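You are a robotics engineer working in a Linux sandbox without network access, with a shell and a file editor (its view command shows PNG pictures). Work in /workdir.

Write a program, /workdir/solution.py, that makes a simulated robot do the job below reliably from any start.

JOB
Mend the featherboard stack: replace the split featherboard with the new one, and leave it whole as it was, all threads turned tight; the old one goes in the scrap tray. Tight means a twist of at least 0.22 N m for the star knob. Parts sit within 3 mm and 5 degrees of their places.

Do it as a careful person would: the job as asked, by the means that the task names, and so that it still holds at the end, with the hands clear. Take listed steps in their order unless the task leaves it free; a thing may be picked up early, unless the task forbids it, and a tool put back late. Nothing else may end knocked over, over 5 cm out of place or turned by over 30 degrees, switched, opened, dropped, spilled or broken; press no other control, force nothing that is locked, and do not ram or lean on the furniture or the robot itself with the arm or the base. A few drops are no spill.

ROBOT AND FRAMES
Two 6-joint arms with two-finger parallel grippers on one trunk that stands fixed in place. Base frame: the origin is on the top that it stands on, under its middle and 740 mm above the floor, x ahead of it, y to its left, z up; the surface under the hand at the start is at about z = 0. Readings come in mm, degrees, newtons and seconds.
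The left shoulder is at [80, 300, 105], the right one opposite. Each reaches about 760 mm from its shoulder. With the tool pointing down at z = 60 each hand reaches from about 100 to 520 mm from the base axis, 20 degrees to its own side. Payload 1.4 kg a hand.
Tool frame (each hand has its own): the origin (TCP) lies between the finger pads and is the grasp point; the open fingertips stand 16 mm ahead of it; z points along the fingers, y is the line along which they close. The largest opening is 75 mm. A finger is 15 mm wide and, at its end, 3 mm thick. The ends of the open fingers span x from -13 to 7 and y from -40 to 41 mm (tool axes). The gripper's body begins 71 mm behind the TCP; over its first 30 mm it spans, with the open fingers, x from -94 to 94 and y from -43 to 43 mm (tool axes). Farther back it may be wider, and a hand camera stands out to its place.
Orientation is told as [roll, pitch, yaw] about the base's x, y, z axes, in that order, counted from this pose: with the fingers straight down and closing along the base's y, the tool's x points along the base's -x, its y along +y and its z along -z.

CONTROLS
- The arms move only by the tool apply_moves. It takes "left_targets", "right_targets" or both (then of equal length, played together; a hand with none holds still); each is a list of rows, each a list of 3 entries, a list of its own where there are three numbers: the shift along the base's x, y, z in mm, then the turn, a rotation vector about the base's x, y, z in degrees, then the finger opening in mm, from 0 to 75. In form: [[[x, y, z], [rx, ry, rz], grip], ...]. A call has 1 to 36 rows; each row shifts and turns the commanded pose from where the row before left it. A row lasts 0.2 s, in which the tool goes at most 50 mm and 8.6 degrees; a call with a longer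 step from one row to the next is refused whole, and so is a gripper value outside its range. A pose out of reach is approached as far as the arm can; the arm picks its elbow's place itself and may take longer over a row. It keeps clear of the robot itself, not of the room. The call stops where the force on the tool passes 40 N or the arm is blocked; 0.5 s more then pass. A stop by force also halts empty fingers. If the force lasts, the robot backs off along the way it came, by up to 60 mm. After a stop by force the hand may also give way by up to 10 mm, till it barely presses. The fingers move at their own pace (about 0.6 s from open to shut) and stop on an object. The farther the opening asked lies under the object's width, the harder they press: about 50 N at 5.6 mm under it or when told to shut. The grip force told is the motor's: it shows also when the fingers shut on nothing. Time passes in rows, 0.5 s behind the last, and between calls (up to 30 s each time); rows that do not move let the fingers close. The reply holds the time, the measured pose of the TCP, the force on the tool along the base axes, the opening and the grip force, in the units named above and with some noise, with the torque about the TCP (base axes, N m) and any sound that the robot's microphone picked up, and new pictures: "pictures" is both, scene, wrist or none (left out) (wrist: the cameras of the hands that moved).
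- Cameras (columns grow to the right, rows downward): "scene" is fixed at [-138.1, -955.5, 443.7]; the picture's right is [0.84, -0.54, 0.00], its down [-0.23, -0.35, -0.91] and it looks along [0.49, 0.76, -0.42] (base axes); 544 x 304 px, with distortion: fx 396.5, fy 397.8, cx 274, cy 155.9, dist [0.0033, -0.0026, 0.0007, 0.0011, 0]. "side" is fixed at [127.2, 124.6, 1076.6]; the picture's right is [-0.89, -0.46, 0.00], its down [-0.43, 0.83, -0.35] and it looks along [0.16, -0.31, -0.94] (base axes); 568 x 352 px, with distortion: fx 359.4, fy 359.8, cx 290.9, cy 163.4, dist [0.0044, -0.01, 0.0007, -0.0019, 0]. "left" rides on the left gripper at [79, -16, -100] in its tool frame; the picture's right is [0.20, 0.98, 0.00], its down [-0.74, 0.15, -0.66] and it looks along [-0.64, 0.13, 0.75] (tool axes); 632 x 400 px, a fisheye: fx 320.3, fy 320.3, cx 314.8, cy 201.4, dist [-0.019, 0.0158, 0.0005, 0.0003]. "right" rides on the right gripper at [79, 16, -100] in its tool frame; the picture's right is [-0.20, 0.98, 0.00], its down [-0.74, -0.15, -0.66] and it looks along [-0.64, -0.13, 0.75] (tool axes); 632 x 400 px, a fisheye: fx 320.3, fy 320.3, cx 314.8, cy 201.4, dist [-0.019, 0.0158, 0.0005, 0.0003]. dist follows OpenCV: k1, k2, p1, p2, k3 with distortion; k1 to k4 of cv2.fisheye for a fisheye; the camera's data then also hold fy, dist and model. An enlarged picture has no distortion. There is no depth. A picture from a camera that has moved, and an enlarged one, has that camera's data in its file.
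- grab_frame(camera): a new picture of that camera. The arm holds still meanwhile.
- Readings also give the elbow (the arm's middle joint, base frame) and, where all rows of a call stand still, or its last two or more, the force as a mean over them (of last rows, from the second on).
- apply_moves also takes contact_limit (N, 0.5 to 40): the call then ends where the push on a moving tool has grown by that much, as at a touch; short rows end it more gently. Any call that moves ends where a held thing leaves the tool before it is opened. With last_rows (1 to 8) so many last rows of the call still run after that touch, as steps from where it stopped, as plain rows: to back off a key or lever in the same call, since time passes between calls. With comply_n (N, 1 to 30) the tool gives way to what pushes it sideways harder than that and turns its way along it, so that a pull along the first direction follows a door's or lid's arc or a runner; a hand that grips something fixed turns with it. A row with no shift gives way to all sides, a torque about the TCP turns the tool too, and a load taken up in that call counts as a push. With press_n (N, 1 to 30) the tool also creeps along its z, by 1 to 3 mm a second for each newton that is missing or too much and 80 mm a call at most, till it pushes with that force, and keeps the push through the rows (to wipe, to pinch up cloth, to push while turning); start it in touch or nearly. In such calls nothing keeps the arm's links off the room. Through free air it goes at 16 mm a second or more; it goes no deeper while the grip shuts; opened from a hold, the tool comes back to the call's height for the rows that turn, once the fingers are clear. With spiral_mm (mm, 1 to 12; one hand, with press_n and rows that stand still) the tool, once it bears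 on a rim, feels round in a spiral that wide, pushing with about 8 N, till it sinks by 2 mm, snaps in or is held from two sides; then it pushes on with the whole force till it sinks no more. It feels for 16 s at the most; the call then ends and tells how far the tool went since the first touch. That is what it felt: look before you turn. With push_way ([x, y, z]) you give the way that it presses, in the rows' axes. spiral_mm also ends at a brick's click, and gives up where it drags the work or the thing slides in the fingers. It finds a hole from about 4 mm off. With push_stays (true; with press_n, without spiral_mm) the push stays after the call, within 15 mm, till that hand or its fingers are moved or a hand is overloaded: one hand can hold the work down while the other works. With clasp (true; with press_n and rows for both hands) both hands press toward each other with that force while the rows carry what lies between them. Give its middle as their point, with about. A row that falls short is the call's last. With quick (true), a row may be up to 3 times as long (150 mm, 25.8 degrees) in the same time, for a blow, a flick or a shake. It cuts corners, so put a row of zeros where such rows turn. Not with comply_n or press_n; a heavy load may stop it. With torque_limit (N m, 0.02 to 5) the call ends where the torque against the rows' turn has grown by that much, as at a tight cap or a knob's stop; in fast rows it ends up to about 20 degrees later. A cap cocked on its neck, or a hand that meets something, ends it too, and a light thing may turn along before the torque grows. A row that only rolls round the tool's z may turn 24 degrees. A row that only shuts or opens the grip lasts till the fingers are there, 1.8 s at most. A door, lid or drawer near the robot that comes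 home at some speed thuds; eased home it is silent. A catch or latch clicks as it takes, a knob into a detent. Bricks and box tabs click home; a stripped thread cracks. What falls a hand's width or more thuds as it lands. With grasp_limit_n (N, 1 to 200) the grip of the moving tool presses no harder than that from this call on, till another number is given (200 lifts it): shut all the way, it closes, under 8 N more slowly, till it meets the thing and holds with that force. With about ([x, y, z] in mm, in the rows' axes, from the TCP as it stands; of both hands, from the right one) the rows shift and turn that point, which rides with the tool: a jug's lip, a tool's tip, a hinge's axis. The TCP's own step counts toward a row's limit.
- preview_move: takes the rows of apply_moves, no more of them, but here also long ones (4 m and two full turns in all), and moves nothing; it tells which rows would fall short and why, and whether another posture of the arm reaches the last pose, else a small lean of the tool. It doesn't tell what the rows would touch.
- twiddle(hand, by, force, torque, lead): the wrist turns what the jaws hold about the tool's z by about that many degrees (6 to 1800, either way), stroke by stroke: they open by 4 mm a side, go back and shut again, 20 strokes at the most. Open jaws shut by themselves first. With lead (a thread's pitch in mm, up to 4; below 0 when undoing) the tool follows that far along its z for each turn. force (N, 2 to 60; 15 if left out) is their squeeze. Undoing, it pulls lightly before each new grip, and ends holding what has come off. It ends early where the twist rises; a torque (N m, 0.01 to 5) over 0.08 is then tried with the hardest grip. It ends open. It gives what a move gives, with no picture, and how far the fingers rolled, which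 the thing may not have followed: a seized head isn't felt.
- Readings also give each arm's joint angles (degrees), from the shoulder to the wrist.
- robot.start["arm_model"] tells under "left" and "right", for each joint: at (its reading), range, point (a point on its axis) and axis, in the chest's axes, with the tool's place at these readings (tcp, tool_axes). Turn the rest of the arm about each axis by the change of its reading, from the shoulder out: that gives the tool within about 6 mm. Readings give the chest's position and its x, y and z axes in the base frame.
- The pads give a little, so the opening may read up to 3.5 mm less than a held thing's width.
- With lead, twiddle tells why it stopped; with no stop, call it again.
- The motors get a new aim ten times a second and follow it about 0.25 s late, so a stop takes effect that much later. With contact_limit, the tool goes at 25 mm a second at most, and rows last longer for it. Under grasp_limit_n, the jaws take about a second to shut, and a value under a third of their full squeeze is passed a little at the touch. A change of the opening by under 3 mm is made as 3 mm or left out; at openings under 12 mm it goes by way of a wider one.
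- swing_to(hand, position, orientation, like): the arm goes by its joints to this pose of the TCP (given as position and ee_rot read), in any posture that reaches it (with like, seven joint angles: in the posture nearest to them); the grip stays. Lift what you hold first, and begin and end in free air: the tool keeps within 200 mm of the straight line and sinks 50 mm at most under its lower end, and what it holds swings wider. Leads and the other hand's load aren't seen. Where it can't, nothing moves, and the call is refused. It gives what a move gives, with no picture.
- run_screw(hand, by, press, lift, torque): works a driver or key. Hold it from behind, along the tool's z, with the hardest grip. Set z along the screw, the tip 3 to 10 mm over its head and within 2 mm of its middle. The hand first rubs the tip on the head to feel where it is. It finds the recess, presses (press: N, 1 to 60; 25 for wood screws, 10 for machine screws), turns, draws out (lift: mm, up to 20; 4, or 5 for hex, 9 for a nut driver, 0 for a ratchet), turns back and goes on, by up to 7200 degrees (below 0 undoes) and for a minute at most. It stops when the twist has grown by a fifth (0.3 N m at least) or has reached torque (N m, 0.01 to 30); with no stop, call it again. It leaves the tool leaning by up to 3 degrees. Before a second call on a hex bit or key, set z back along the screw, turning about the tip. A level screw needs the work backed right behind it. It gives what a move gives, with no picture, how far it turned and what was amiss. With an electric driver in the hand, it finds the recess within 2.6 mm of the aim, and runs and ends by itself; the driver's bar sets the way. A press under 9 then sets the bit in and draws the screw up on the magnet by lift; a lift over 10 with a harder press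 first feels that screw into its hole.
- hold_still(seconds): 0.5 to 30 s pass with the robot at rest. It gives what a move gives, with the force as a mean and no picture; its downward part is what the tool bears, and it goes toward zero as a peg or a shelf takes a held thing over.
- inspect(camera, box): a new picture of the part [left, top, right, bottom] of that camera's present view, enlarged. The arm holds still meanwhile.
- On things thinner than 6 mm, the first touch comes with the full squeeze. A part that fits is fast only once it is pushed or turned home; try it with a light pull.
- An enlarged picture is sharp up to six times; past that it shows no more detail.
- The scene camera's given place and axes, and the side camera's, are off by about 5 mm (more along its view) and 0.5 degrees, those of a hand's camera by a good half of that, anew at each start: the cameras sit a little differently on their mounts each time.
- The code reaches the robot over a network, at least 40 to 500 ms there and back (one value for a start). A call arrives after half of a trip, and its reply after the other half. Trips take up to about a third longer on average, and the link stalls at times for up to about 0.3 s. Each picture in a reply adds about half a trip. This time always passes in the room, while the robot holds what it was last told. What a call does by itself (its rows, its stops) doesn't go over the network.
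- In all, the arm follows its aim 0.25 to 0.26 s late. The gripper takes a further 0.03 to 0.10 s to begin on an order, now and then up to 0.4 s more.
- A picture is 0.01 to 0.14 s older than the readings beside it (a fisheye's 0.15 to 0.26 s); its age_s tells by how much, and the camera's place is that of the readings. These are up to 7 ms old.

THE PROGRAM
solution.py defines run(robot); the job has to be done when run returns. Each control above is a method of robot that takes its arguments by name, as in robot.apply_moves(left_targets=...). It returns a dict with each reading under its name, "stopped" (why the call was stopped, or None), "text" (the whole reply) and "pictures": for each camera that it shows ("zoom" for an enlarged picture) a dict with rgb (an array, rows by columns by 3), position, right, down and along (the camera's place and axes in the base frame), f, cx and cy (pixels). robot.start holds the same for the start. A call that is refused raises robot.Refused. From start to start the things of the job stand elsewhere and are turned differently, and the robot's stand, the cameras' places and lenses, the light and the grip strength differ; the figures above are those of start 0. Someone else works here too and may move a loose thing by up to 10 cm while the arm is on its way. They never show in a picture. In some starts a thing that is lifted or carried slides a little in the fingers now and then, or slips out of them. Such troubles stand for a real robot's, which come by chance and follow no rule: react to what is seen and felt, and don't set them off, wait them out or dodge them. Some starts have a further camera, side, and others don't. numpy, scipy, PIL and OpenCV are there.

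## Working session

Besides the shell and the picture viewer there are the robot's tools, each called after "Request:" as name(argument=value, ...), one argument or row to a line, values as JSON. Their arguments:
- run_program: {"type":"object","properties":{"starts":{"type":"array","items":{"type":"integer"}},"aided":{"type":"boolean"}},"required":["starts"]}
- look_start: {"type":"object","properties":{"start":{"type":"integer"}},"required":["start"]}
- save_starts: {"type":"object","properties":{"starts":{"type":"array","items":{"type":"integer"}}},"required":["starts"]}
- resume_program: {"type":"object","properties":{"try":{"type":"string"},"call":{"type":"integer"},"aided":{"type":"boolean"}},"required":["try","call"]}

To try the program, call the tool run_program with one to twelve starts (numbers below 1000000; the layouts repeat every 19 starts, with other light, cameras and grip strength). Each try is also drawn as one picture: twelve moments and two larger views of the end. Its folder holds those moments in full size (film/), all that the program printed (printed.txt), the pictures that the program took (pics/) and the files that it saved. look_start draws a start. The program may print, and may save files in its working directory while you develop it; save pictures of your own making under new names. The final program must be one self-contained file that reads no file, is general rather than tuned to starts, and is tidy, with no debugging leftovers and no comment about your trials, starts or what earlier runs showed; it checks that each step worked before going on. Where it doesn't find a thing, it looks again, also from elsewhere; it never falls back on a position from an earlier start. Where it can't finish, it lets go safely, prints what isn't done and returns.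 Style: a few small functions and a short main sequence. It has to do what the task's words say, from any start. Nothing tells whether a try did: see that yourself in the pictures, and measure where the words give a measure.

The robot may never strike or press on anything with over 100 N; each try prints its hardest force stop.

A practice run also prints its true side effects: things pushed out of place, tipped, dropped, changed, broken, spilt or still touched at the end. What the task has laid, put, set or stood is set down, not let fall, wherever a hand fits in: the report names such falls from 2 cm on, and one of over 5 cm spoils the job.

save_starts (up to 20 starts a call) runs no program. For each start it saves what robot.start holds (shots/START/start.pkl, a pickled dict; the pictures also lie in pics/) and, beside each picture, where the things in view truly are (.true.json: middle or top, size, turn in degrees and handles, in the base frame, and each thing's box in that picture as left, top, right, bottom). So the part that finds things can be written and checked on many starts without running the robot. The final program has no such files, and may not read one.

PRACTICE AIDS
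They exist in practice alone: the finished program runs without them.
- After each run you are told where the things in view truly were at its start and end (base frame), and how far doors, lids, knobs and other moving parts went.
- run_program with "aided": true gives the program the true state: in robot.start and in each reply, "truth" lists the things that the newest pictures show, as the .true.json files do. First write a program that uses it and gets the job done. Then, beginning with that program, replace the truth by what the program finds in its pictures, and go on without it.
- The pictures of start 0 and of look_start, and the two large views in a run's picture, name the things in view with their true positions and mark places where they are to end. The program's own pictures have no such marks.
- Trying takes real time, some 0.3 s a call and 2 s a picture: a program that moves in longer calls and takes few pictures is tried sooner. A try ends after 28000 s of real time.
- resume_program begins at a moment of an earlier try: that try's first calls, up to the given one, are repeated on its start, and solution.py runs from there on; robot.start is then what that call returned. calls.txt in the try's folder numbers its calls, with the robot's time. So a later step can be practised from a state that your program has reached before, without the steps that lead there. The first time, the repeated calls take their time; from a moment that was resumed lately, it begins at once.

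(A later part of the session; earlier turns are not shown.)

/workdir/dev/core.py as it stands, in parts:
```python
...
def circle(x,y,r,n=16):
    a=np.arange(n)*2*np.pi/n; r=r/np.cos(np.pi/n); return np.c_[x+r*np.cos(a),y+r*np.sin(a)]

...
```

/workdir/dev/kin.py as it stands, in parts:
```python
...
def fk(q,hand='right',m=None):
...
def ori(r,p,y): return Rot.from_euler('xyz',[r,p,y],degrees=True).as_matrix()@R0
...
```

View /workdir/v/a.png

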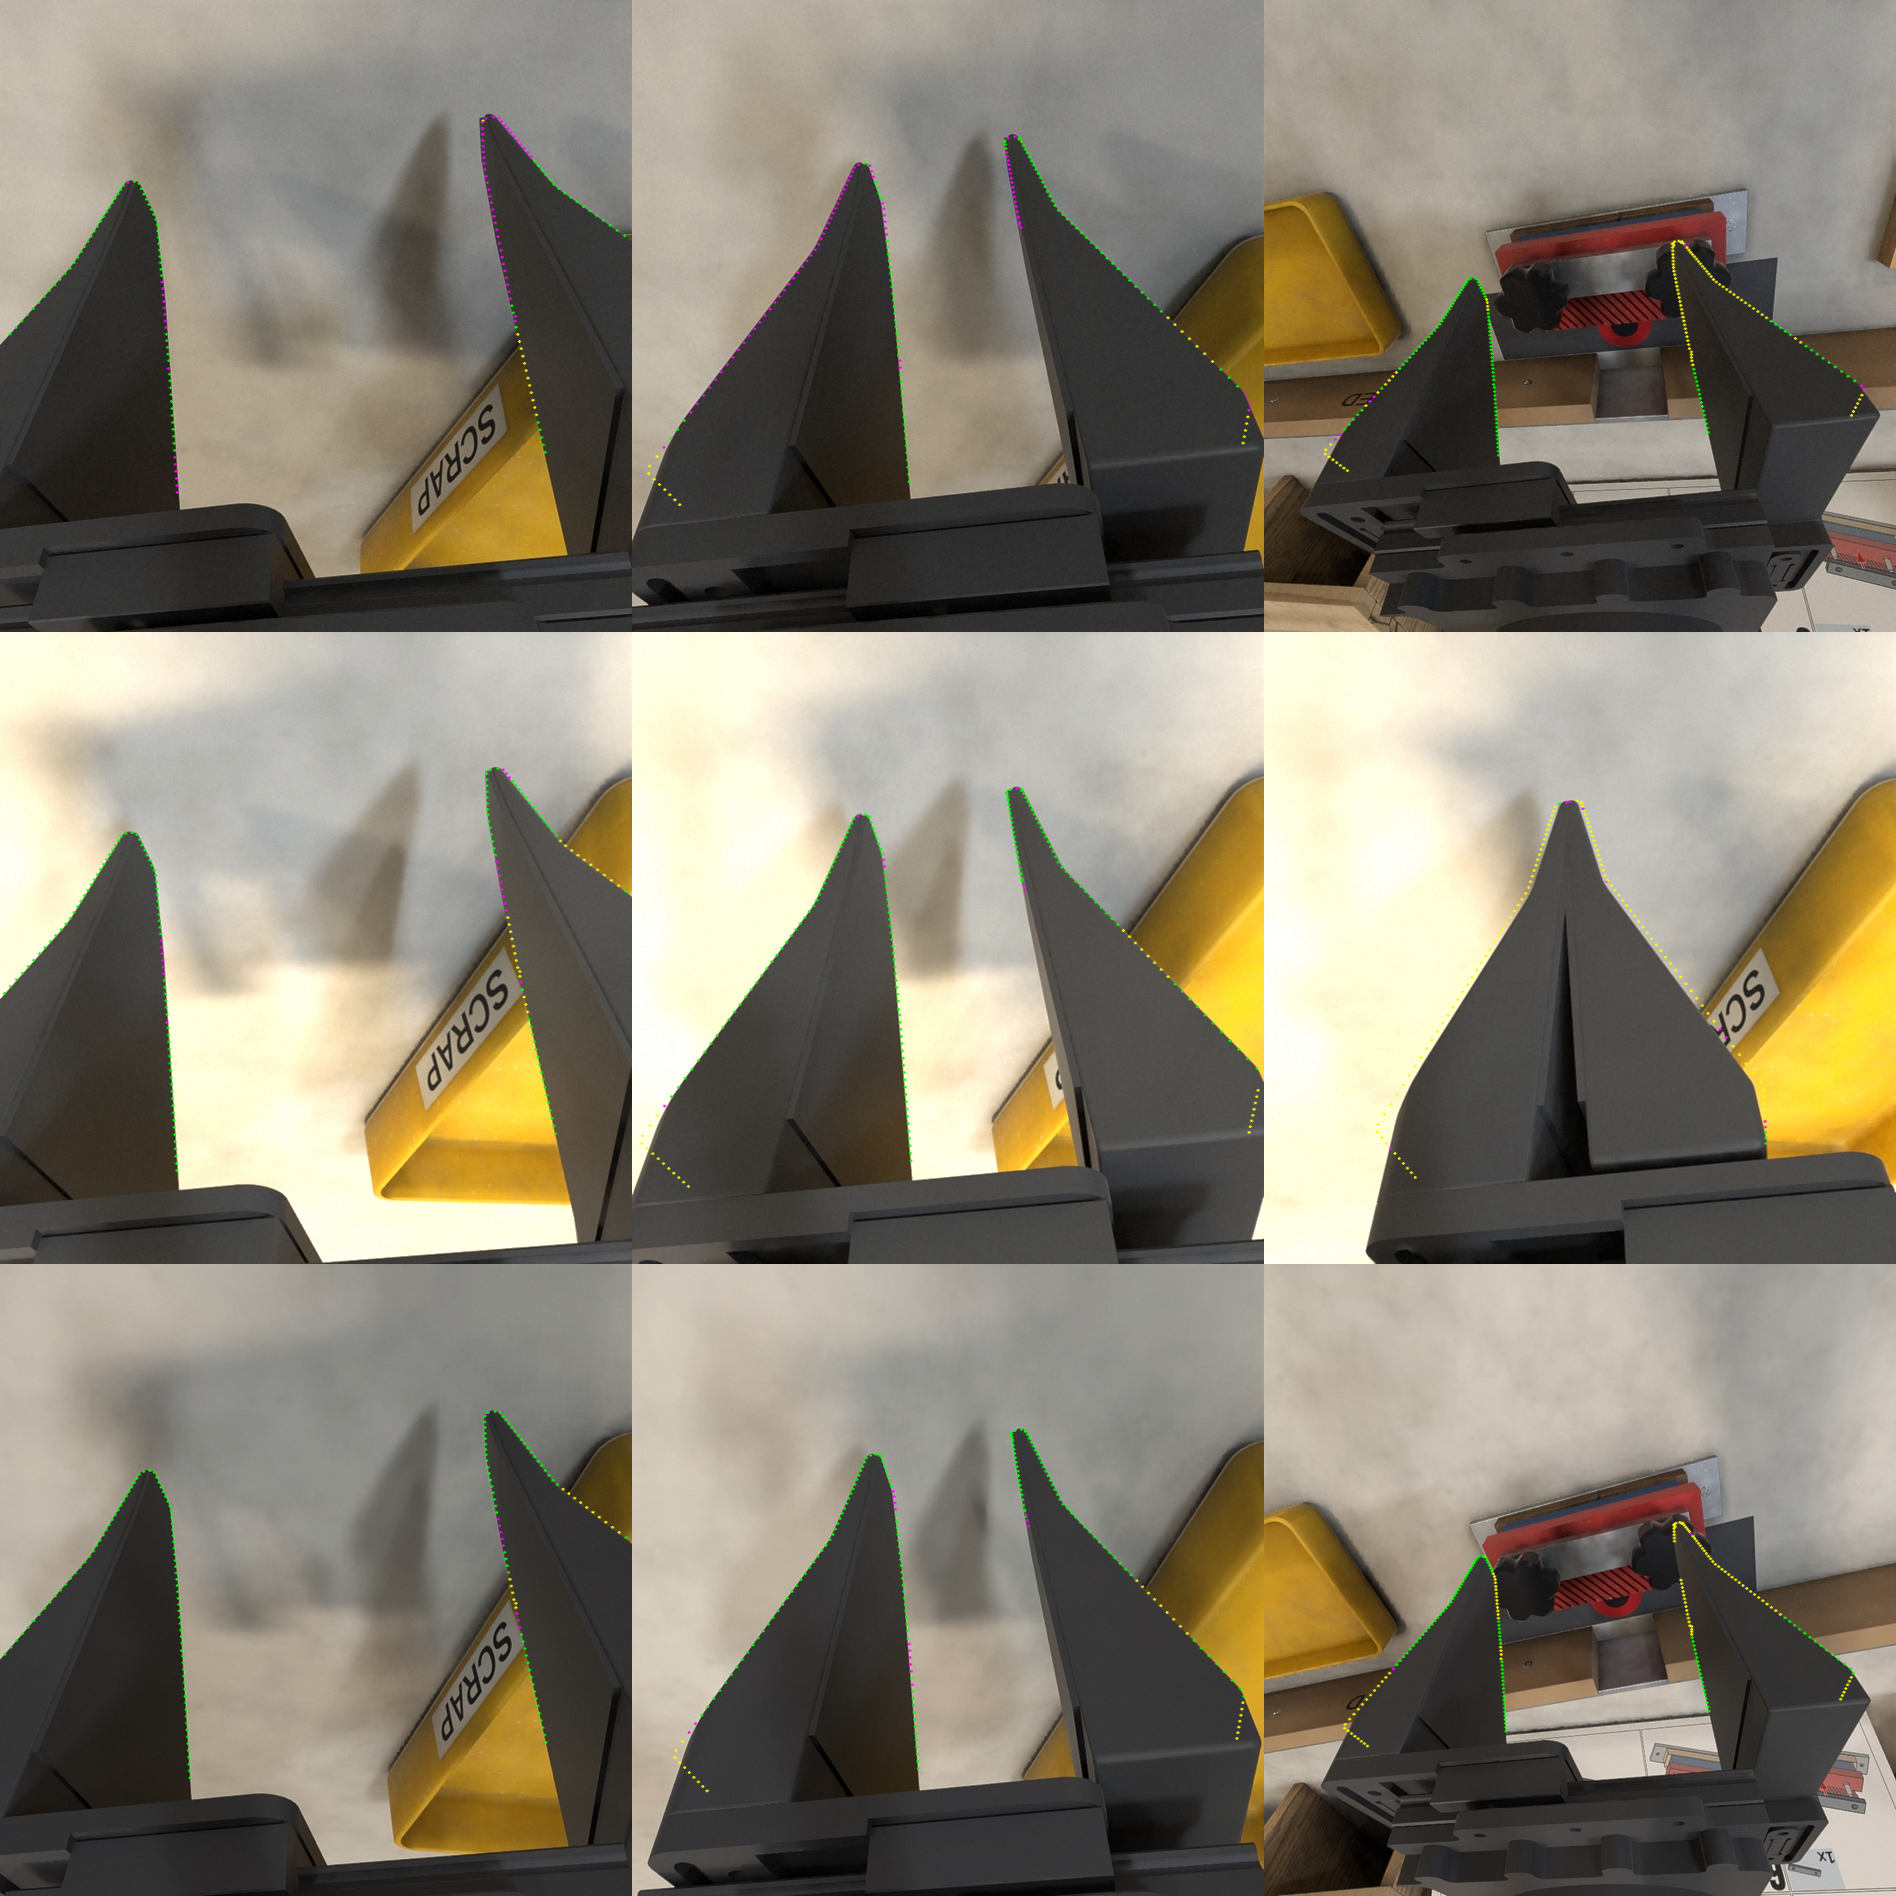

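```bash
cd /workdir/dev; cat > fkchk.py <<'E'
import pickle,numpy as np
from kin import *
for s in (0,8):
    L=pickle.load(open(f'../runs/003_start{s}/log.pkl','rb')); m=L[0]['arm_model']['right']
    for r in L:
        if 'right' in r['pictures']:
            P,R=fk(r['right_joint angles'],m=m); p=r['pictures']['right']; Q=ori(*r['right_ee_rot'])
            print(r['right_joint angles'],(P-r['right_position']).round(1),Rot.from_matrix(R@Q.T).as_rotvec(degrees=True).round(1),(Q.T@(p['position']-r['right_position'])).round(1))
E
python3 fkchk.py | head -44
```

```text
[0.3, 26.4, 0.0, 73.6, 81.5, 89.4, 0.3] [ 0.  -0.3 -0.2] [-0.  0. -0.] [ 78.4  15.3 -99.6]
[8.6, 14.9, 0.0, 85.6, 79.7, 89.8, 8.6] [ 0.1 -0.   0.1] [-0.  -0.1 -0. ] [ 78.2  15.6 -99.8]
[8.5, 16.9, 0.0, 85.7, 87.0, 88.7, 8.5] [-0.1  0.1 -0.3] [-0.1  0.   0.1] [ 78.3  15.5 -99.7]
[15.4, 8.8, 0.0, 95.6, 76.7, 90.5, -29.8] [ 0.1  0.2 -0.1] [-0.  0.  0.] [  78.8   15.6 -100. ]
[10.8, 5.4, 0.0, 98.8, 76.0, 89.9, -79.3] [ 0.1 -0.4 -0.1] [-0.  0. -0.] [  79.6   15.9 -100.2]
[10.4, 4.7, 0.0, 102.8, 72.2, 89.9, -79.6] [ 0.2 -0.3  0. ] [-0.1 -0.1 -0. ] [ 79.6  15.9 -99.9]
[17.8, 6.6, 0.0, 97.6, 75.4, 90.0, -72.2] [-0.2 -0.4 -0.1] [-0.1  0.  -0. ] [ 79.8  15.9 -99.9]
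[24.5, 10.4, 0.0, 93.3, 76.2, 90.0, -65.6] [-0.4 -0.3  0.1] [-0.1  0.  -0. ] [ 79.7  16.  -99.9]
[1.7, 4.3, 0.0, 100.6, 75.8, 90.5, -88.0] [-0.2  0.1 -0.1] [-0.   0.1  0. ] [ 79.6  15.8 -99.8]
[-8.0, 3.6, 0.0, 115.4, 60.7, 90.1, -88.2] [-0.6 -0.1 -0.1] [ 0.  0. -0.] [ 79.3  15.9 -99.7]
[-35.9, 30.6, 0.0, 70.9, 78.2, 90.2, -35.9] [-0.2  0.  -0.1] [ 0.1 -0.  -0. ] [ 78.6  15.3 -99.8]
[-19.5, 6.3, 0.0, 98.3, 75.7, 89.9, -19.4] [-0.2  0.1 -0.2] [ 0.1  0.1 -0. ] [ 78.4  15.3 -99.9]
[32.3, 13.3, 0.0, 90.0, 76.4, 89.4, 32.3] [-0.3  0.1 -0.1] [-0.   0.1  0.1] [ 78.3  15.4 -99.8]
[24.6, 13.3, 0.0, 89.8, 77.6, 90.0, 104.3] [ 0.1  0.1 -0. ] [ 0. -0. -0.] [ 77.4  16.6 -99.7]
[8.9, 4.9, 0.0, 99.3, 76.0, 89.9, 99.2] [ 0.2 -0.  -0.3] [-0.   0.  -0.1] [ 77.8  16.6 -99.7]
[1.4, 3.5, 0.0, 101.4, 75.1, 90.3, 91.6] [-0.  -0.2 -0.5] [-0.   0.1 -0. ] [ 77.7  16.7 -99.7]
[3.0, 6.5, 0.0, 97.6, 76.0, 89.8, 47.8] [-0.3 -0.1 -0.3] [-0.   0.1 -0. ] [ 77.9  15.8 -99.9]
[14.2, -13.1, 0.0, 115.9, 77.4, 89.6, 14.5] [-0.2  0.1  0.2] [ 0.  0. -0.] [ 78.3  15.5 -99.7]
[-49.4, -1.6, 0.0, 126.0, 55.8, 89.8, 10.8] [-0.2  0.2  0.1] [ 0.   0.1 -0. ] [ 77.8  16.2 -99.9]
[-49.4, -1.5, 0.0, 125.7, 55.9, 89.8, 10.8] [-0.3  0.2 -0.1] [ 0.   0.1 -0.1] [ 77.7  16.2 -99.7]
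[-49.2, -1.6, 0.0, 125.8, 55.9, 90.1, 10.9] [-0.3  0.3 -0.3] [ 0.1  0.1 -0. ] [ 77.9  16.1 -99.5]
[-49.3, -1.6, 0.0, 126.0, 55.7, 90.1, 10.9] [-0.1 -0.1 -0.1] [-0.   0.  -0.1] [ 77.8  16.1 -99.9]
[-49.2, -2.0, 0.0, 126.3, 55.5, 90.0, 11.0] [ 0.2  0.1 -0.1] [-0.1 -0.1 -0. ] [ 77.8  16.1 -99.5]
[-49.3, -2.3, 0.0, 126.5, 55.3, 90.0, 10.5] [0.2 0.1 0.3] [-0.  -0.1 -0. ] [  77.9   16.2 -100.1]
[0.4, 26.3, 0.0, 73.2, 82.1, 89.7, -0.3] [-0.2  0.   0.3] [ 0. -0. -0.] [ 78.9  15.5 -99.9]
[0.1, 14.1, 0.0, 86.8, 79.5, 89.7, 0.1] [-0.2  0.2 -0.1] [-0.  -0.  -0.1] [  79.3   15.8 -100. ]
[0.0, 16.1, 0.0, 86.8, 87.5, 90.1, 0.1] [ 0.   0.2 -0. ] [-0.  -0.   0.1] [ 78.5  15.6 -99.8]
[5.9, 6.9, 0.0, 97.6, 75.8, 90.4, -39.0] [-0.1 -0.1 -0.1] [-0.   0.1 -0. ] [ 79.5  15.8 -99.8]
[1.1, 4.0, 0.0, 100.6, 75.6, 89.9, -88.9] [-0.2  0.  -0.1] [-0. -0. -0.] [ 79.1  16.6 -99.5]
[0.7, 4.0, 0.0, 103.7, 72.5, 89.9, -89.3] [0.1 0.2 0. ] [-0.  -0.   0.1] [  79.4   16.7 -100. ]
[8.5, 3.8, 0.0, 100.6, 75.0, 89.9, -81.7] [-0.4  0.1  0. ] [-0.  0. -0.] [ 79.3  16.6 -99.7]
[16.0, 6.4, 0.0, 97.9, 75.9, 89.9, -74.2] [-0.1  0.2 -0.2] [ 0.  0. -0.] [ 79.2  16.7 -99.8]
[-8.4, 4.7, 0.0, 99.5, 75.8, 90.1, -98.5] [ 0.2 -0.2  0.1] [-0.  -0.1 -0. ] [ 79.5  16.5 -99.8]
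[-17.2, 5.5, 0.0, 113.8, 60.2, 90.2, -97.4] [-0.5 -0.1  0.1] [-0.1  0.  -0. ] [  79.6   16.7 -100. ]
[-41.6, 39.0, 0.0, 57.4, 83.2, 89.9, -41.7] [0.1 0.1 0.4] [-0.  -0.1 -0. ] [ 78.9  15.4 -99.8]
[-28.4, 11.3, 0.0, 92.5, 76.5, 89.8, -27.8] [-0.1  0.1 -0.1] [ 0. -0. -0.] [ 79.1  15.3 -99.6]
[25.4, 9.1, 0.0, 94.6, 76.3, 90.0, 25.4] [-0.4 -0.3 -0.1] [-0.   0.1 -0.1] [ 79.2  15.5 -99.9]
[16.1, 8.8, 0.0, 95.5, 76.3, 90.0, 95.8] [-0.3  0.1 -0.2] [-0.1  0.1 -0. ] [  77.8   16.  -100. ]
[-1.1, 3.8, 0.0, 100.6, 75.6, 89.9, 89.1] [ 0.1 -0.3 -0.1] [-0.  -0.  -0.1] [ 77.6  16.  -99.9]
[-8.6, 4.2, 0.0, 100.4, 75.5, 90.0, 81.6] [ 0.2 -0.5 -0.1] [-0.1 -0.  -0.1] [ 77.8  16.2 -99.9]
[-6.0, 6.6, 0.0, 97.4, 75.8, 90.1, 39.1] [-0.4  0.  -0.1] [ 0.   0.1 -0. ] [  78.3   15.5 -100. ]
[-0.5, -14.4, 0.0, 117.4, 77.1, 89.9, -0.4] [-0.5  0.3 -0.1] [-0.   0.1 -0. ] [  79.    15.6 -100. ]
[-55.9, 6.8, 0.0, 116.9, 56.1, 90.0, 4.2] [-0.1 -0.   0.2] [-0. -0. -0.] [  78.2   15.9 -100. ]
[-55.8, 6.8, 0.0, 117.1, 56.0, 90.0, 4.5] [ 0.1  0.  -0. ] [-0. -0. -0.] [ 78.3  15.6 -99.8]
```

```bash
mkdir -p /workdir/src && cd /workdir/src && cat > a_core.py <<'E'
"""Mend the featherboard stack: swap the split featherboard for the new one.

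All planning is in the station's frame: the origin is on the table midway between the two studs,
x points to the fence, y along it, z up.  The arms' readings are off by degrees, so each hand
camera matches the edges of a model of the station and its parts, and a Kalman filter turns
these matches into joint offsets.
"""
import cv2
import numpy as np
from scipy.linalg import block_diag
from scipy.ndimage import maximum_filter1d
from scipy.spatial import ConvexHull
from scipy.spatial.transform import Rotation


class Trouble(Exception):
    """A step that could not be finished."""


# ---------------------------------------------------------------- poses (mm, degrees)

DOWN = np.diag([-1.0, 1.0, -1.0])
inv = np.linalg.inv
norm = np.linalg.norm


def unit(v):
    return v / (norm(v, axis=-1, keepdims=True) + 1e-12)


def turn(vector):
    return cv2.Rodrigues(np.radians(np.asarray(vector, float)))[0]


def pose(position=(0, 0, 0), yaw=0.0, axes=None):
    T = np.eye(4)
    T[:3, :3] = turn([0, 0, yaw]) if axes is None else axes
    T[:3, 3] = position
    return T


def hand_pose(position, yaw=0.0, pitch=0.0, roll=0.0):
    return pose(position, axes=turn([0, 0, yaw]) @ turn([0, pitch, 0]) @ turn([roll, 0, 0]) @ DOWN)


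def hand_angles(T):
    """Yaw, pitch and roll of a hand."""
    return Rotation.from_matrix(T[:3, :3] @ DOWN).as_euler('xyz', degrees=True)[::-1]


def carry(T, points):
    return np.asarray(points, float) @ T[:3, :3].T + T[:3, 3]


def nudge(step, about=(0, 0, 0)):
    """The motion that shifts by step[:3] and turns by step[3:] about a point."""
    R = turn(step[3:])
    return pose(about - R @ about + step[:3], axes=R)


def gap(A, B):
    """Shift and turn that lead from pose B to pose A."""
    return np.r_[A[:3, 3] - B[:3, 3], Rotation.from_matrix(A[:3, :3] @ B[:3, :3].T).as_rotvec(degrees=True)]


def raised(T, by):
    return pose((0, 0, by)) @ T


def at_height(T, z):
    return raised(T, z - T[2, 3])


def yaw_of(T):
    return np.degrees(np.arctan2(T[1, 0], T[0, 0]))


def tilt_of(T):
    return np.degrees(np.arccos(np.clip(T[2, 2], -1, 1)))


def wrap(angle, period=360):
    return (angle + period / 2) % period - period / 2


# ---------------------------------------------------------------- shapes

COLOURS = dict(table=(185, 180, 170), insert=(62, 62, 68), red=(160, 42, 40), black=(28, 28, 30),
               blue=(35, 65, 105), wood=(205, 160, 105), old=(75, 52, 32), metal=(140, 140, 142),
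               yellow=(190, 140, 20), fence=(130, 92, 55), finger=(45, 45, 45), hole=(30, 20, 16))
DARK = ('black', 'hole', 'finger', 'red', 'old', 'blue', 'insert')


class Solid:
    """A convex body: its face planes, and points with directions along its edges."""

    def __init__(self, corners, colour, step=3.0):
        self.corners = corners = np.asarray(corners, float)
        self.colour = colour
        hull = ConvexHull(corners)
        self.planes = np.unique(hull.equations.round(5) + 0.0, axis=0)
        points, ways = [], []
        for i, face in enumerate(hull.simplices):
            for k, j in enumerate(hull.neighbors[i]):
                a, b = corners[np.delete(face, k)]
                if j > i and hull.equations[i, :3] @ hull.equations[j, :3] < 0.9999 and norm(b - a) > 0.5:
                    n = max(1, round(norm(b - a) / step))
                    points += [a + (b - a) * (t + 0.5) / n for t in range(n)]
                    ways += [unit(b - a)] * n
        self.points, self.ways = np.array(points), np.array(ways)


def prism(outline, z0, z1, colour, step=3.0):
    return Solid([(x, y, z) for x, y in outline for z in (z0, z1)], colour, step)


def block(x0, x1, y0, y1, z0, z1, colour, step=3.0):
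    return prism([(x0, y0), (x1, y0), (x1, y1), (x0, y1)], z0, z1, colour, step)


def disc(x, y, radius, z0, z1, colour, sides=16):
    a = np.arange(sides) * 2 * np.pi / sides
    radius /= np.cos(np.pi / sides)
    return prism(np.c_[x + radius * np.cos(a), y + radius * np.sin(a)], z0, z1, colour)


STUDS = (-40, 40)
STUD_TOP = 74.0
HOLE = 5.2


def holes(top):
    return [disc(0, y, HOLE, top - 1, top + 0.05, 'hole') for y in STUDS]


def board_shape(colour):
    comb = [(12, -65), (38, -46.8), (38, 65.3), (12, 46)]
    return [block(-20, 12, -65, 65, 0, 14, colour), prism(comb, 0, 14, colour)] + holes(14)


def knob_shape():
    half = [(19.7, 2.5), (17.8, 5.3), (13, 7.0)]
    lobes = np.array([(sx * x, sy * y, 0) for x, y in half for sx in (-1, 1) for sy in (-1, 1)])
    star = [prism(carry(pose(yaw=a), lobes)[:, :2], 13.7, 26.5, 'black') for a in (30, 90, 150)]
    return star + [disc(0, 0, 9.2, 0, 14, 'black', 12)]


def station_shape():
    fence = [block(95.6, 115, 26.3 * s, 330 * s, 0, 61, 'fence', 6) for s in (-1, 1)]
    studs = [disc(0, y, 4, 5, STUD_TOP, 'metal', 12) for y in STUDS]
    return [block(28.9, 95.7, -110.1, 110.1, -1, 0.1, 'insert'), disc(71, 0, 21, -1, 0.2, 'red', 32),
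            disc(71, 0, 10.9, -1, 0.3, 'black', 20), block(-20, 20, -87.5, 87.5, 0, 6, 'metal')] + fence + studs


def finger_shape(opening, margin=0.0):
    """Both fingers in the tool's frame, from their cross-sections: z, far x, inner y, outer y."""
    cuts = [(16 + margin, -5, -0.35, 2.65), (-9.8, -27.2, 0.25, 7.1), (-52.9, -67.2, 3.4, 25.2)]
    if margin:
        cuts.append((-66, -67.2, 3.4, 25.2))
    rings = [[(x, y + opening / 2, z) for x in (far - margin, 6.7 + margin) for y in (inner - margin, outer + margin)]
             for z, far, inner, outer in cuts]
    return [Solid(np.array(a + b) * (1, side, 1), 'finger', 1.5) for side in (-1, 1) for a, b in zip(rings, rings[1:])]


def hand_shape(opening):
    return finger_shape(opening, 1.5) + [block(-80, 12, -95, 95, -100, -59, 'finger', 100)]


FIXED = np.zeros(6)
SEATED = np.array([1, 1, 0.3, 0.2, 0.2, 1])
LYING = np.array([4, 4, 0, 0, 0, 4])
HELD = np.array([1, 2, 1.5, 2, 0.7, 0.7])


class Thing:
    """A shape at a pose: in the station's frame, or in the tool's while an arm holds it.

    slack tells how far it may be from that pose, as shifts and turns in its own axes."""

    def __init__(self, name, solids, T=None, slack=FIXED, holder=None):
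        self.name, self.solids, self.T, self.slack, self.holder = name, solids, T, slack, holder
        corners = np.vstack([s.corners for s in solids])
        self.low, self.high = corners.min(0), corners.max(0)
        self.middle = (self.low + self.high) / 2
        self.match, self.edges = 0.0, 0

    def place(self):
        return self.holder.pose() @ self.T if self.holder else self.T


# ---------------------------------------------------------------- matching shapes to pictures

class View:
    """A picture with its lens."""

    def __init__(self, picture):
        self.image = picture['rgb'].astype(np.float32)
        self.f, self.centre = picture['f'], np.array([picture['cx'], picture['cy']])
        self.fisheye = picture['dist'] if picture.get('model') == 'fisheye' else None

    def project(self, P):
        if self.fisheye is None:
            return P[:, :2] / np.maximum(P[:, 2:], 1e-3) * self.f + self.centre
        r = np.hypot(P[:, 0], P[:, 1]) + 1e-9
        angle = np.arctan2(r, P[:, 2])
        bent = angle * np.polyval([*self.fisheye[::-1], 1], angle ** 2)
        return P[:, :2] * (bent / r)[:, None] * self.f + self.centre

    def shows(self, P):
        size = np.array(self.image.shape[1::-1])
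        pixel = self.project(P)
        return (P[:, 2] > 15) & (pixel > 4).all(1) & (pixel < size - 5).all(1) & (norm(pixel - size / 2, axis=1) < 0.56 * size[0])

    def sample(self, pixels):
        pixels = pixels.astype(np.float32)
        return cv2.remap(self.image, pixels[..., 0], pixels[..., 1], cv2.INTER_LINEAR, borderMode=cv2.BORDER_REPLICATE)


def cast(scene, rays):
    """For rays from the camera: the distance to the first solid hit, its index (or -1) and the face's normal."""
    depth, hit, normal = np.full(len(rays), np.inf), np.full(len(rays), -1), np.zeros((len(rays), 3))
    for i, (solid, T) in enumerate(scene):
        normals = solid.planes[:, :3] @ T[:3, :3].T
        slope = rays @ normals.T + 1e-12
        reach = (normals @ T[:3, 3] - solid.planes[:, 3]) / slope
        entries = np.where(slope < 0, reach, -np.inf)
        entry = entries.max(1)
        first = (entry < np.where(slope > 0, reach, np.inf).min(1)) & (entry > 0) & (entry < depth)
        depth[first], hit[first], normal[first] = entry[first], i, normals[entries[first].argmax(1)]
    return depth, hit, normal


class Edges:
    """The edge points of things that a camera should see, with the contrast expected across each."""

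    def __init__(self, view, camera, things, screens=()):
        bodies = [(thing, inv(camera) @ thing.place()) for thing in [*things, *screens]]
        scene = [(solid, T) for thing, T in bodies for solid in thing.solids]
        owners = np.array([k for k, thing in enumerate(things) for _ in thing.solids])
        drawn = scene[:len(owners)]
        P = np.vstack([carry(T, solid.points) for solid, T in drawn])
        way = np.vstack([solid.ways @ T[:3, :3].T for solid, T in drawn])
        own = np.concatenate([np.full(len(solid.points), i) for i, (solid, _) in enumerate(drawn)])
        keep = view.shows(P) & (np.abs((unit(P) * way).sum(1)) < 0.95)
        P, way, own = P[keep], way[keep], own[keep]

        aside = unit(np.cross(P, way))
        rays = np.r_[unit(P) - aside * 1.6 / view.f, unit(P) + aside * 1.6 / view.f]
        depth, hit, normal = (a.reshape(2, len(P), *a.shape[1:]) for a in cast(scene, rays))
        beyond = depth - norm(P, axis=1)
        names = np.array([solid.colour for solid, _ in scene] + ['table'])[hit]
        crease = names[0] == names[1]
        keep = (((hit == own) & (np.abs(beyond) < 4)).any(0) & ~((hit != own) & (beyond < -2.5)).any(0)
                & ~(crease & ((normal[0] * normal[1]).sum(1) > 0.75)))
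        shade = np.where(hit < 0, 1, 0.68 + 0.32 * np.clip(normal @ camera[2, :3], 0, 1))
        colour = np.array([COLOURS[s.colour] for s, _ in scene] + [COLOURS['table']])[hit] * shade[..., None]
        shiny = (names == 'metal').any(0) & ~np.isin(names, DARK).any(0)

        self.view, self.P, self.owner, self.crease = view, P[keep], owners[own[keep]], crease[keep]
        self.contrast = ((colour[1] - colour[0]) / (colour.sum(0) + 30))[keep]
        self.unsigned = (crease | shiny)[keep]
        self.pixel = view.project(self.P)
        self.along = unit(view.project(self.P + 0.1 * way[keep]) - self.pixel)
        self.across = self.along[:, ::-1] * (-1, 1)
        self.across *= np.sign(self.shift(aside[keep]))[:, None]

    def shift(self, motion):
        """Pixels across the edge by which each point moves for a small motion of it."""
        return ((self.view.project(self.P + 0.05 * motion) - self.pixel) * self.across).sum(1) * 20

    def slopes(self, frame, about):
        """Pixels per mm of shift and per degree of turn, along the axes of a frame (camera's coordinates)."""
        axes = frame[:3, :3].T
        arm = self.P - about
        return np.array([self.shift(a) for a in axes] + [self.shift(np.radians(np.cross(a, arm))) for a in axes]).T

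    def profiles(self, reach):
        """How well the picture shows the expected edge at each offset, and the bare size of the step there."""
        pixels = self.pixel[:, None] + np.arange(-reach - 2, reach + 3)[:, None] * self.across[:, None]
        line = sum(self.view.sample(pixels + k * self.along[:, None]) for k in range(-2, 3)) / 5
        before, after = (line[:, :-4] + line[:, 1:-3]) / 2, (line[:, 3:-1] + line[:, 4:]) / 2
        contrast = (after - before) / (after + before + 30)
        agree = np.clip(((unit(contrast) * unit(self.contrast)[:, None]).sum(2) - 0.2) / 0.6, 0, 1)
        size = norm(contrast, axis=2) * np.where(self.unsigned[:, None], 1, agree)
        usual = np.where(self.unsigned, 0.08, 0.04 + 0.25 * norm(self.contrast, axis=1))[:, None]
        return size ** 2 / (size ** 2 + usual ** 2), norm(after - before, axis=2)

    def offsets(self, reach):
        """The offset of the likeliest edge in the picture from each point, and its quality."""
        quality, step = self.profiles(reach + 1)
        offset = np.arange(-reach, reach + 1)
        quality = quality[:, 1:-1] * (step[:, 1:-1] >= step[:, :-2]) * (step[:, 1:-1] > step[:, 2:])
        i, j = np.arange(len(step)), (quality * np.exp(-(offset / reach) ** 2)).argmax(1)
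        a, b, c = step[i, j], step[i, j + 1], step[i, j + 2]
        return offset[j] + np.clip(0.5 * (a - c) / (a - 2 * b + c - 1e-6), -0.5, 0.5), quality[i, j]


RANDOM = np.random.default_rng(0)


def swarm(quality, start, slopes):
    """The step, in standard deviations, that lays the most points on edges; start and slopes are in pixels."""
    reach = quality.shape[1] // 2
    quality = quality - quality.mean(1, keepdims=True)
    rows, best = np.arange(len(quality)), np.zeros((1, slopes.shape[1]))
    for blur, spread in ((7, 1.2), (5, 0.4), (3, 0.15), (1, 0.06)):
        wide = maximum_filter1d(quality, blur, axis=1)
        wide[:, [0, -1]] = 0
        steps = best[RANDOM.integers(len(best), size=1500)] + RANDOM.normal(size=(1500, best.shape[1])) * spread
        steps = np.r_[best, steps]
        columns = np.clip(np.rint(start + steps @ slopes.T).astype(int) + reach, 0, 2 * reach)
        best = steps[np.argsort((steps ** 2).sum(1) - wide[rows, columns].sum(1))[:25]]
    return best[0]


def fit(arm, view, things, screens):
    """Correct the arm's offsets and the poses of the things so that their edges lie on the picture's."""
    spread = block_diag(np.linalg.cholesky(arm.doubt), *[np.diag(t.slack) for t in things])
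    first = len(arm.error)
    columns = [slice(first + 6 * k, first + 6 * k + 6) for k in range(len(things))]
    total = np.zeros(len(spread))

    def linearise():
        camera = arm.camera()
        edges = Edges(view, camera, things, screens)
        slopes = np.zeros((len(edges.P), len(total)))
        standing = np.array([t.holder is None for t in things])[edges.owner]
        slopes[standing, :first] = -(edges.slopes(inv(camera), np.zeros(3)) @ arm.motions(camera[:3, 3]))[standing]
        for k, thing in enumerate(things):
            mine = edges.owner == k
            if thing.slack.any() and mine.any():
                frame = inv(camera) @ thing.place()
                slopes[mine, columns[k]] = edges.slopes(frame, carry(frame, thing.middle))[mine]
        return edges, slopes @ spread

    def advance(step):
        total[:] += step
        step = spread @ step
        arm.error += step[:first]
        for thing, part in zip(things, columns):
            thing.T = thing.T @ nudge(step[part], thing.middle)

    edges, slopes = linearise()
    if len(edges.P) < 10:
        for thing in things:
            thing.match, thing.edges = 0.0, 0
        return
    quality = edges.profiles(45)[0] * np.where(edges.crease, 0.3, 1)[:, None]
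    firm = np.array([t.holder is None and t.slack.max() <= 1 for t in things])[edges.owner]
    step = np.zeros(len(total))
    for mine, part in [(firm, slice(0, first))] + [(edges.owner == k, part) for k, part in enumerate(columns)]:
        if mine.sum() > 15 and slopes[mine, part].any():
            step[part] = swarm(quality[mine], slopes[mine] @ step, slopes[mine, part])
    advance(step)

    for reach in (7, 4, 3):
        edges, slopes = linearise()
        if len(edges.P) == 0:
            break
        offset, quality = edges.offsets(reach)
        step = np.zeros(len(total))
        for _ in range(6):
            miss = offset - slopes @ step
            weight = 0.4 * quality * np.where(edges.crease, 0.3, 1) / (1 + (4 * miss / reach) ** 2) ** 2
            information = slopes.T @ (slopes * weight[:, None]) + np.eye(len(total))
            step = np.linalg.solve(information, slopes.T @ (weight * offset) - total)
        advance(step)
        arm.doubt = (spread @ inv(information) @ spread.T)[:first, :first]
        good = (quality > 0.35) & (np.abs(miss) < 1.6)
        for k, thing in enumerate(things):
            mine = (edges.owner == k) & ~edges.crease
            thing.edges, thing.match = mine.sum(), good[mine].sum() / max(mine.sum(), 1)


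# ---------------------------------------------------------------- the arms

JOINTS = [0, 1, 3, 4, 5, 6]
CLOSE_UP = [160, 0, 470, 310]
OPEN = 75.0


class Arm:
    """One arm with its hand camera, moved in the station's frame with its learnt errors taken out."""

    def __init__(self, robot, side):
        self.robot, self.side, self.grip = robot, side, OPEN
        self.take(robot.start)
        model = robot.start['arm_model'][side]
        self.chest = pose(robot.start['chest position'], axes=np.array(robot.start['chest axes']).T)
        self.axes, self.pivots = unit(np.array(model['axis'])[JOINTS]), np.array(model['point'])[JOINTS]
        self.zero, self.limits = np.array(model['at'])[JOINTS], np.array(model['range'])[JOINTS]
        self.tool = pose(model['tcp'], axes=Rotation.from_matrix(np.array(model['tool_axes']).T).as_matrix())
        lens = robot.start['pictures'][side]
        axes = Rotation.from_matrix(np.array([lens['right'], lens['down'], lens['along']]).T).as_matrix()
        self.mount = inv(self.read) @ pose(lens['position'], axes=axes)
        self.base = np.eye(4)
        self.error = np.zeros(9)  # six joint offsets, then a shift of the whole arm
        self.doubt = np.diag([2, 0.7, 0.7, 3, 3, 3, 12, 12, 2]) ** 2.0
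        self.last_look = self.joints

    def take(self, reply):
        roll, pitch, yaw = reply[self.side + '_ee_rot']
        self.read = hand_pose(reply[self.side + '_position'], yaw, pitch, roll)
        self.joints = np.array(reply[self.side + '_joint angles'])[JOINTS]
        self.width = reply[self.side + '_width']
        self.reply = reply
        return reply

    def chain(self, joints, T):
        """The tool's pose for these joint angles with the chest at T, and the joints' axes and pivots."""
        axes, pivots = [], []
        for axis, pivot, angle in zip(self.axes, self.pivots, joints - self.zero):
            axes.append(T[:3, :3] @ axis)
            pivots.append(carry(T, pivot))
            T = T @ nudge(np.r_[0, 0, 0, axis * angle], pivot)
        return T @ self.tool, np.array(axes), np.array(pivots)

    def true_chain(self, joints):
        return self.chain(joints + self.error[:6], pose(self.error[6:]) @ self.base @ self.chest)

    def pose(self):
        return self.true_chain(self.joints)[0] @ inv(self.chain(self.joints, self.chest)[0]) @ self.read

    def camera(self):
        return self.pose() @ self.mount

    def motions(self, point, joints=None):
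        """How a point on the hand shifts and turns with each of the arm's errors."""
        _, axes, pivots = self.true_chain(self.joints if joints is None else joints)
        return np.c_[np.c_[np.radians(np.cross(axes, point - pivots)), axes].T, np.eye(6, 3)]

    def solve(self, target, joints):
        """The joint readings, near the given ones, at which the tool is truly at the target."""
        for _ in range(30):
            now = self.true_chain(joints)[0]
            miss = gap(target, now)
            if np.abs(miss).max() < 0.02:
                break
            step = np.linalg.lstsq(self.motions(now[:3, 3], joints)[:, :6], miss, rcond=1e-4)[0]
            joints = joints + step * min(1, 25 / np.abs(step).max())
        return joints

    def room(self, target):
        """Degrees that the tightest joint has to spare at the target; below zero it is out of reach."""
        out = target[:2, 3] - self.true_chain(self.joints)[2][0, :2]
        bearing = np.degrees(np.arctan2(out[1], out[0]))
        sign = self.axes[0, 2]
        guess = np.array([sign * (bearing - yaw_of(self.base)), 15, 95, 70, 90, sign * wrap(bearing - hand_angles(target)[0])])
        joints = self.solve(target, guess)
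        if np.abs(gap(target, self.true_chain(joints)[0])).max() > 0.1:
            return -90.0
        return min((joints - self.limits[:, 0]).min(), (self.limits[:, 1] - joints).min())

    def rows(self, targets, speed, spin):
        """Rows that lead the tool straight through the targets at so many mm and degrees a row."""
        start, joints, read, rows = self.pose(), self.joints, self.read, []
        ahead = yaw_of(self.base) + self.axes[0, 2] * joints[0]
        a = np.r_[start[:3, 3], hand_angles(start)]
        a[3] = ahead + wrap(a[3] - ahead)
        for target in targets:
            b = np.r_[target[:3, 3], hand_angles(target)]
            out = target[:2, 3] - self.true_chain(self.joints)[2][0, :2]
            ahead = np.degrees(np.arctan2(out[1], out[0]))
            b[3] = ahead + wrap(b[3] - ahead)
            count = int(max(norm((b - a)[:3]) / speed, np.abs((b - a)[3:]).sum() / spin)) + 1
            for c in np.linspace(a, b, count + 1)[1:]:
                joints = self.solve(hand_pose(c[:3], *c[3:]), joints)
                step, read = gap(following := self.chain(joints, self.chest)[0], read), following
                parts = int(max(norm(step[:3]) / 49, norm(step[3:]) / 8.5)) + 1
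                rows += [[list(step[:3] / parts), list(step[3:] / parts), self.grip]] * parts
            a = b
        return rows

    def play(self, rows, **options):
        """Run rows; tell whether they ran to their end."""
        for k in range(0, len(rows), 36):
            reply = self.robot.apply_moves(**{self.side + '_targets': rows[k:k + 36]}, **options)
            if self.take(reply)['stopped']:
                return False
        return True

    def still(self, count=1):
        return [[[0, 0, 0], [0, 0, 0], self.grip]] * count

    def go(self, *targets, speed=25, spin=8, **options):
        return self.play(self.rows(targets, speed, spin) + self.still(), **options)

    def settle(self, target, within=0.5, tries=4):
        """Go to the target and work off what friction and sag leave over."""
        for _ in range(tries):
            miss = gap(target, self.pose())
            if norm(miss[:3]) < within and norm(miss[3:]) < within:
                break
            if not self.go(target, speed=12):
                return False
        return True

    def set_grip(self, opening, **options):
        self.grip = float(opening)
        return self.play(self.still(3), **options)

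    def picture(self, box=CLOSE_UP):
        """An enlarged part of the hand camera's view, or without a box all of it."""
        drift = np.minimum(0.06 + 0.02 * np.abs(self.joints - self.last_look), 0.3)
        self.doubt = self.doubt + np.diag(np.r_[drift, 0.2, 0.2, 0.2] ** 2)
        self.last_look = self.joints
        if box is None:
            return View(self.robot.grab_frame(camera=self.side)['pictures'][self.side])
        return View(self.robot.inspect(camera=self.side, box=box)['pictures']['zoom'])

    def hand(self):
        return Thing('hand', hand_shape(self.width), np.eye(4), holder=self)

    def find_mount(self):
        """Learn where the camera sits on the hand from the outline of the fingers."""
        view = self.picture([180, 90, 450, 360])
        for slack in (3, 3, 1):
            fingers = Thing('fingers', finger_shape(self.width), np.eye(4), np.r_[slack, slack, slack, 0.1, 0.1, 0.1], self)
            fit(self, view, [fingers], [Thing('rail', hand_shape(0)[-1:] + [block(-80, 30, -95, 95, -100, -50, 'finger', 100)], np.eye(4), holder=self)])
            self.mount = inv(fingers.T) @ self.mount
        return fingers.match > 0.6
E
cat > z_dbg.py <<'E'


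# ======== development hooks
import pickle, os, time as _time
_N = [0]
_LOG = []
def _draw(arm, view, things, screens):
    e = Edges(view, arm.camera(), things, screens)
    im = np.ascontiguousarray(view.image[..., ::-1]).astype(np.uint8)
    if len(e.P):
        r, v = e.offsets(3)
        for i, u in enumerate(e.pixel):
            c = (0, 255, 0) if v[i] > .35 and abs(r[i]) < 1.6 else (255, 0, 255) if v[i] > .35 else (0, 255, 255)
            cv2.circle(im, tuple(np.int32(u * 16)), 11, c, -1, cv2.LINE_AA, 4)
    return im
_fit = fit
def fit(arm, view, things, screens):
    before = arm.pose(); Ts = [t.T.copy() for t in things]
    pre = dict(error=arm.error.copy(), doubt=arm.doubt.copy(), mount=arm.mount.copy(), base=arm.base.copy(), joints=arm.joints.copy(), read=arm.read.copy(), width=arm.width, side=arm.side,
               things=[(t.name, t.T.copy(), t.slack.copy(), t.holder is not None) for t in things], screens=[(t.name, t.T.copy(), t.holder is not None) for t in screens])
    _fit(arm, view, things, screens)
    _N[0] += 1
    print('  fit', _N[0], 'at', np.r_[arm.pose()[:3, 3], hand_angles(arm.pose())].round(1), 'moved', gap(arm.pose(), before).round(1),
          ' '.join(f'[{t.name} {t.match:.2f}/{t.edges}' + (f' {gap(t.T, T).round(1)}' if t.slack.any() and np.abs(gap(t.T, T)).max() > .5 else '') + ']' for t, T in zip(things, Ts) if t.edges))
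    cv2.imwrite(f'fit{_N[0]:03d}.jpg', _draw(arm, view, things, screens), [cv2.IMWRITE_JPEG_QUALITY, 90])
    pre.update(n=_N[0], pic=getattr(view, 'call', None), post=[t.T.copy() for t in things], camera=arm.camera())
    _LOG.append(('fit', pre))
_vinit = View.__init__
def _vi(self, picture):
    _vinit(self, picture); self.call = picture.get('call')
View.__init__ = _vi
class _Spy:
    def __init__(self, robot):
        self._r = robot; self.start = robot.start; self.Refused = robot.Refused; self.n = 0
    def __getattr__(self, name):
        def call(**kw):
            r = getattr(self._r, name)(**kw); self.n += 1
            for p in r.get('pictures', {}).values(): p['call'] = self.n
            _LOG.append((name, kw, r))
            if r.get('stopped'): print(f'  call {self.n} {name} STOPPED:', r['stopped'])
            for line in r.get('text', '').split('\n'):
                if 'sound' in line or 'heard' in line: print(f'  call {self.n}', line)
            return r
        return call
_run = run
def run(robot):
    np.set_printoptions(suppress=True, linewidth=220)
    _LOG.append(('start', {}, robot.start))
    try:
        _run(_Spy(robot))
    finally:
        pickle.dump(_LOG, open('log.pkl', 'wb'))
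E
cat > x1.py <<'E'

def setup(robot):
    arm = Arm(robot, 'right')
    y0 = [t for t in robot.start['truth'] if t['name'] == 'scrap tray'][0]; y0=(y0.get('centre') or y0.get('top'))[1]+290
    arm.base = pose((-350, -y0, 0))
    W = {}
    W['station'] = Thing('station', station_shape(), np.eye(4))
    W['split'] = Thing('split', board_shape('old'), pose((0, 0, 6)))
    W['spacer'] = Thing('spacer', [block(-18, 18, -58, 58, 0, 18, 'blue')] + holes(18), pose((0, 0, 20)))
    W['red'] = Thing('red', board_shape('red'), pose((0, 0, 38)))
    W['bar'] = Thing('bar', [block(-12, 12, -56, 56, 0, 8, 'metal')] + holes(8), pose((0, 0, 52)))
    W['k0'] = Thing('k0', knob_shape(), pose((0, -40, 60)), np.array([.1,.1,.1,0,0,1]))
    W['k1'] = Thing('k1', knob_shape(), pose((0, 40, 60)), np.array([.1,.1,.1,0,0,1]))
    def look(box=CLOSE_UP):
        v = arm.picture(box); fit(arm, v, list(W.values()), [arm.hand()]); return v
    arm.go(hand_pose((-170, -60, 120), 0)); print(arm.find_mount(), arm.mount[:3, 3])
    arm.go(hand_pose((-10, 0, 135), 0))
    v = arm.picture(None); best = None; d0 = arm.doubt
    for k in range(12):
        arm.error = np.linalg.cholesky(d0) @ RANDOM.normal(size=9) * .7 * (k > 0); arm.doubt = d0
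        for i in range(2): arm.doubt = d0; _fit(arm, v, list(W.values())[:5], [arm.hand(), W['k0'], W['k1']])
        s = sum(t.match * t.edges for t in list(W.values())[:5])
        if best is None or s > best[0]: best = s, arm.error.copy(), arm.doubt.copy()
        print(k, s)
    arm.error = best[1]; arm.doubt = best[2] * 4
    look(None); look()
    for yaw in (-45, 45, 90):
        arm.go(hand_pose((0, -20, 125), yaw)); look()
    print(arm.error.round(2), np.sqrt(np.diag(arm.doubt)).round(2))
    return arm, W, look
def show(arm, tag=''):
    r = arm.reply
    print(tag, np.r_[arm.pose()[:3, 3], hand_angles(arm.pose())].round(1), 'w', arm.width, 'F', r['right_contact_force'], r.get('right_mean force'), 'T', r['right_torque'], 'g', r['right_finger_force'], 't', r['time'])
def run(robot):
    arm, W, look = setup(robot)
    g = hand_pose((0, -40, 91), 90)
    arm.go(raised(g, 25)); arm.settle(raised(g, 25)); look(); arm.picture([260,60,400,200])
    arm.set_grip(55)
    arm.go(g, speed=8); arm.settle(g); look(); show(arm)
    arm.set_grip(0); show(arm); look(); arm.picture([240,80,380,220])
    for k in range(4):
        r = arm.take(robot.twiddle(hand='right', by=-720, force=30, torque=1.0, lead=-1.25)); print(r['text']); show(arm)
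        arm.picture()
        print([t for t in r['truth'] if 'knob' in t['name']])
        if arm.width < 38: break
E
cat > /workdir/mk.sh <<'E'
#!/bin/bash
cd /workdir/src; cat "$@" > ../solution.py; python3 -m py_compile ../solution.py
E
chmod +x /workdir/mk.sh; /workdir/mk.sh a_core.py x1.py z_dbg.py
```

```text
(no output)
```

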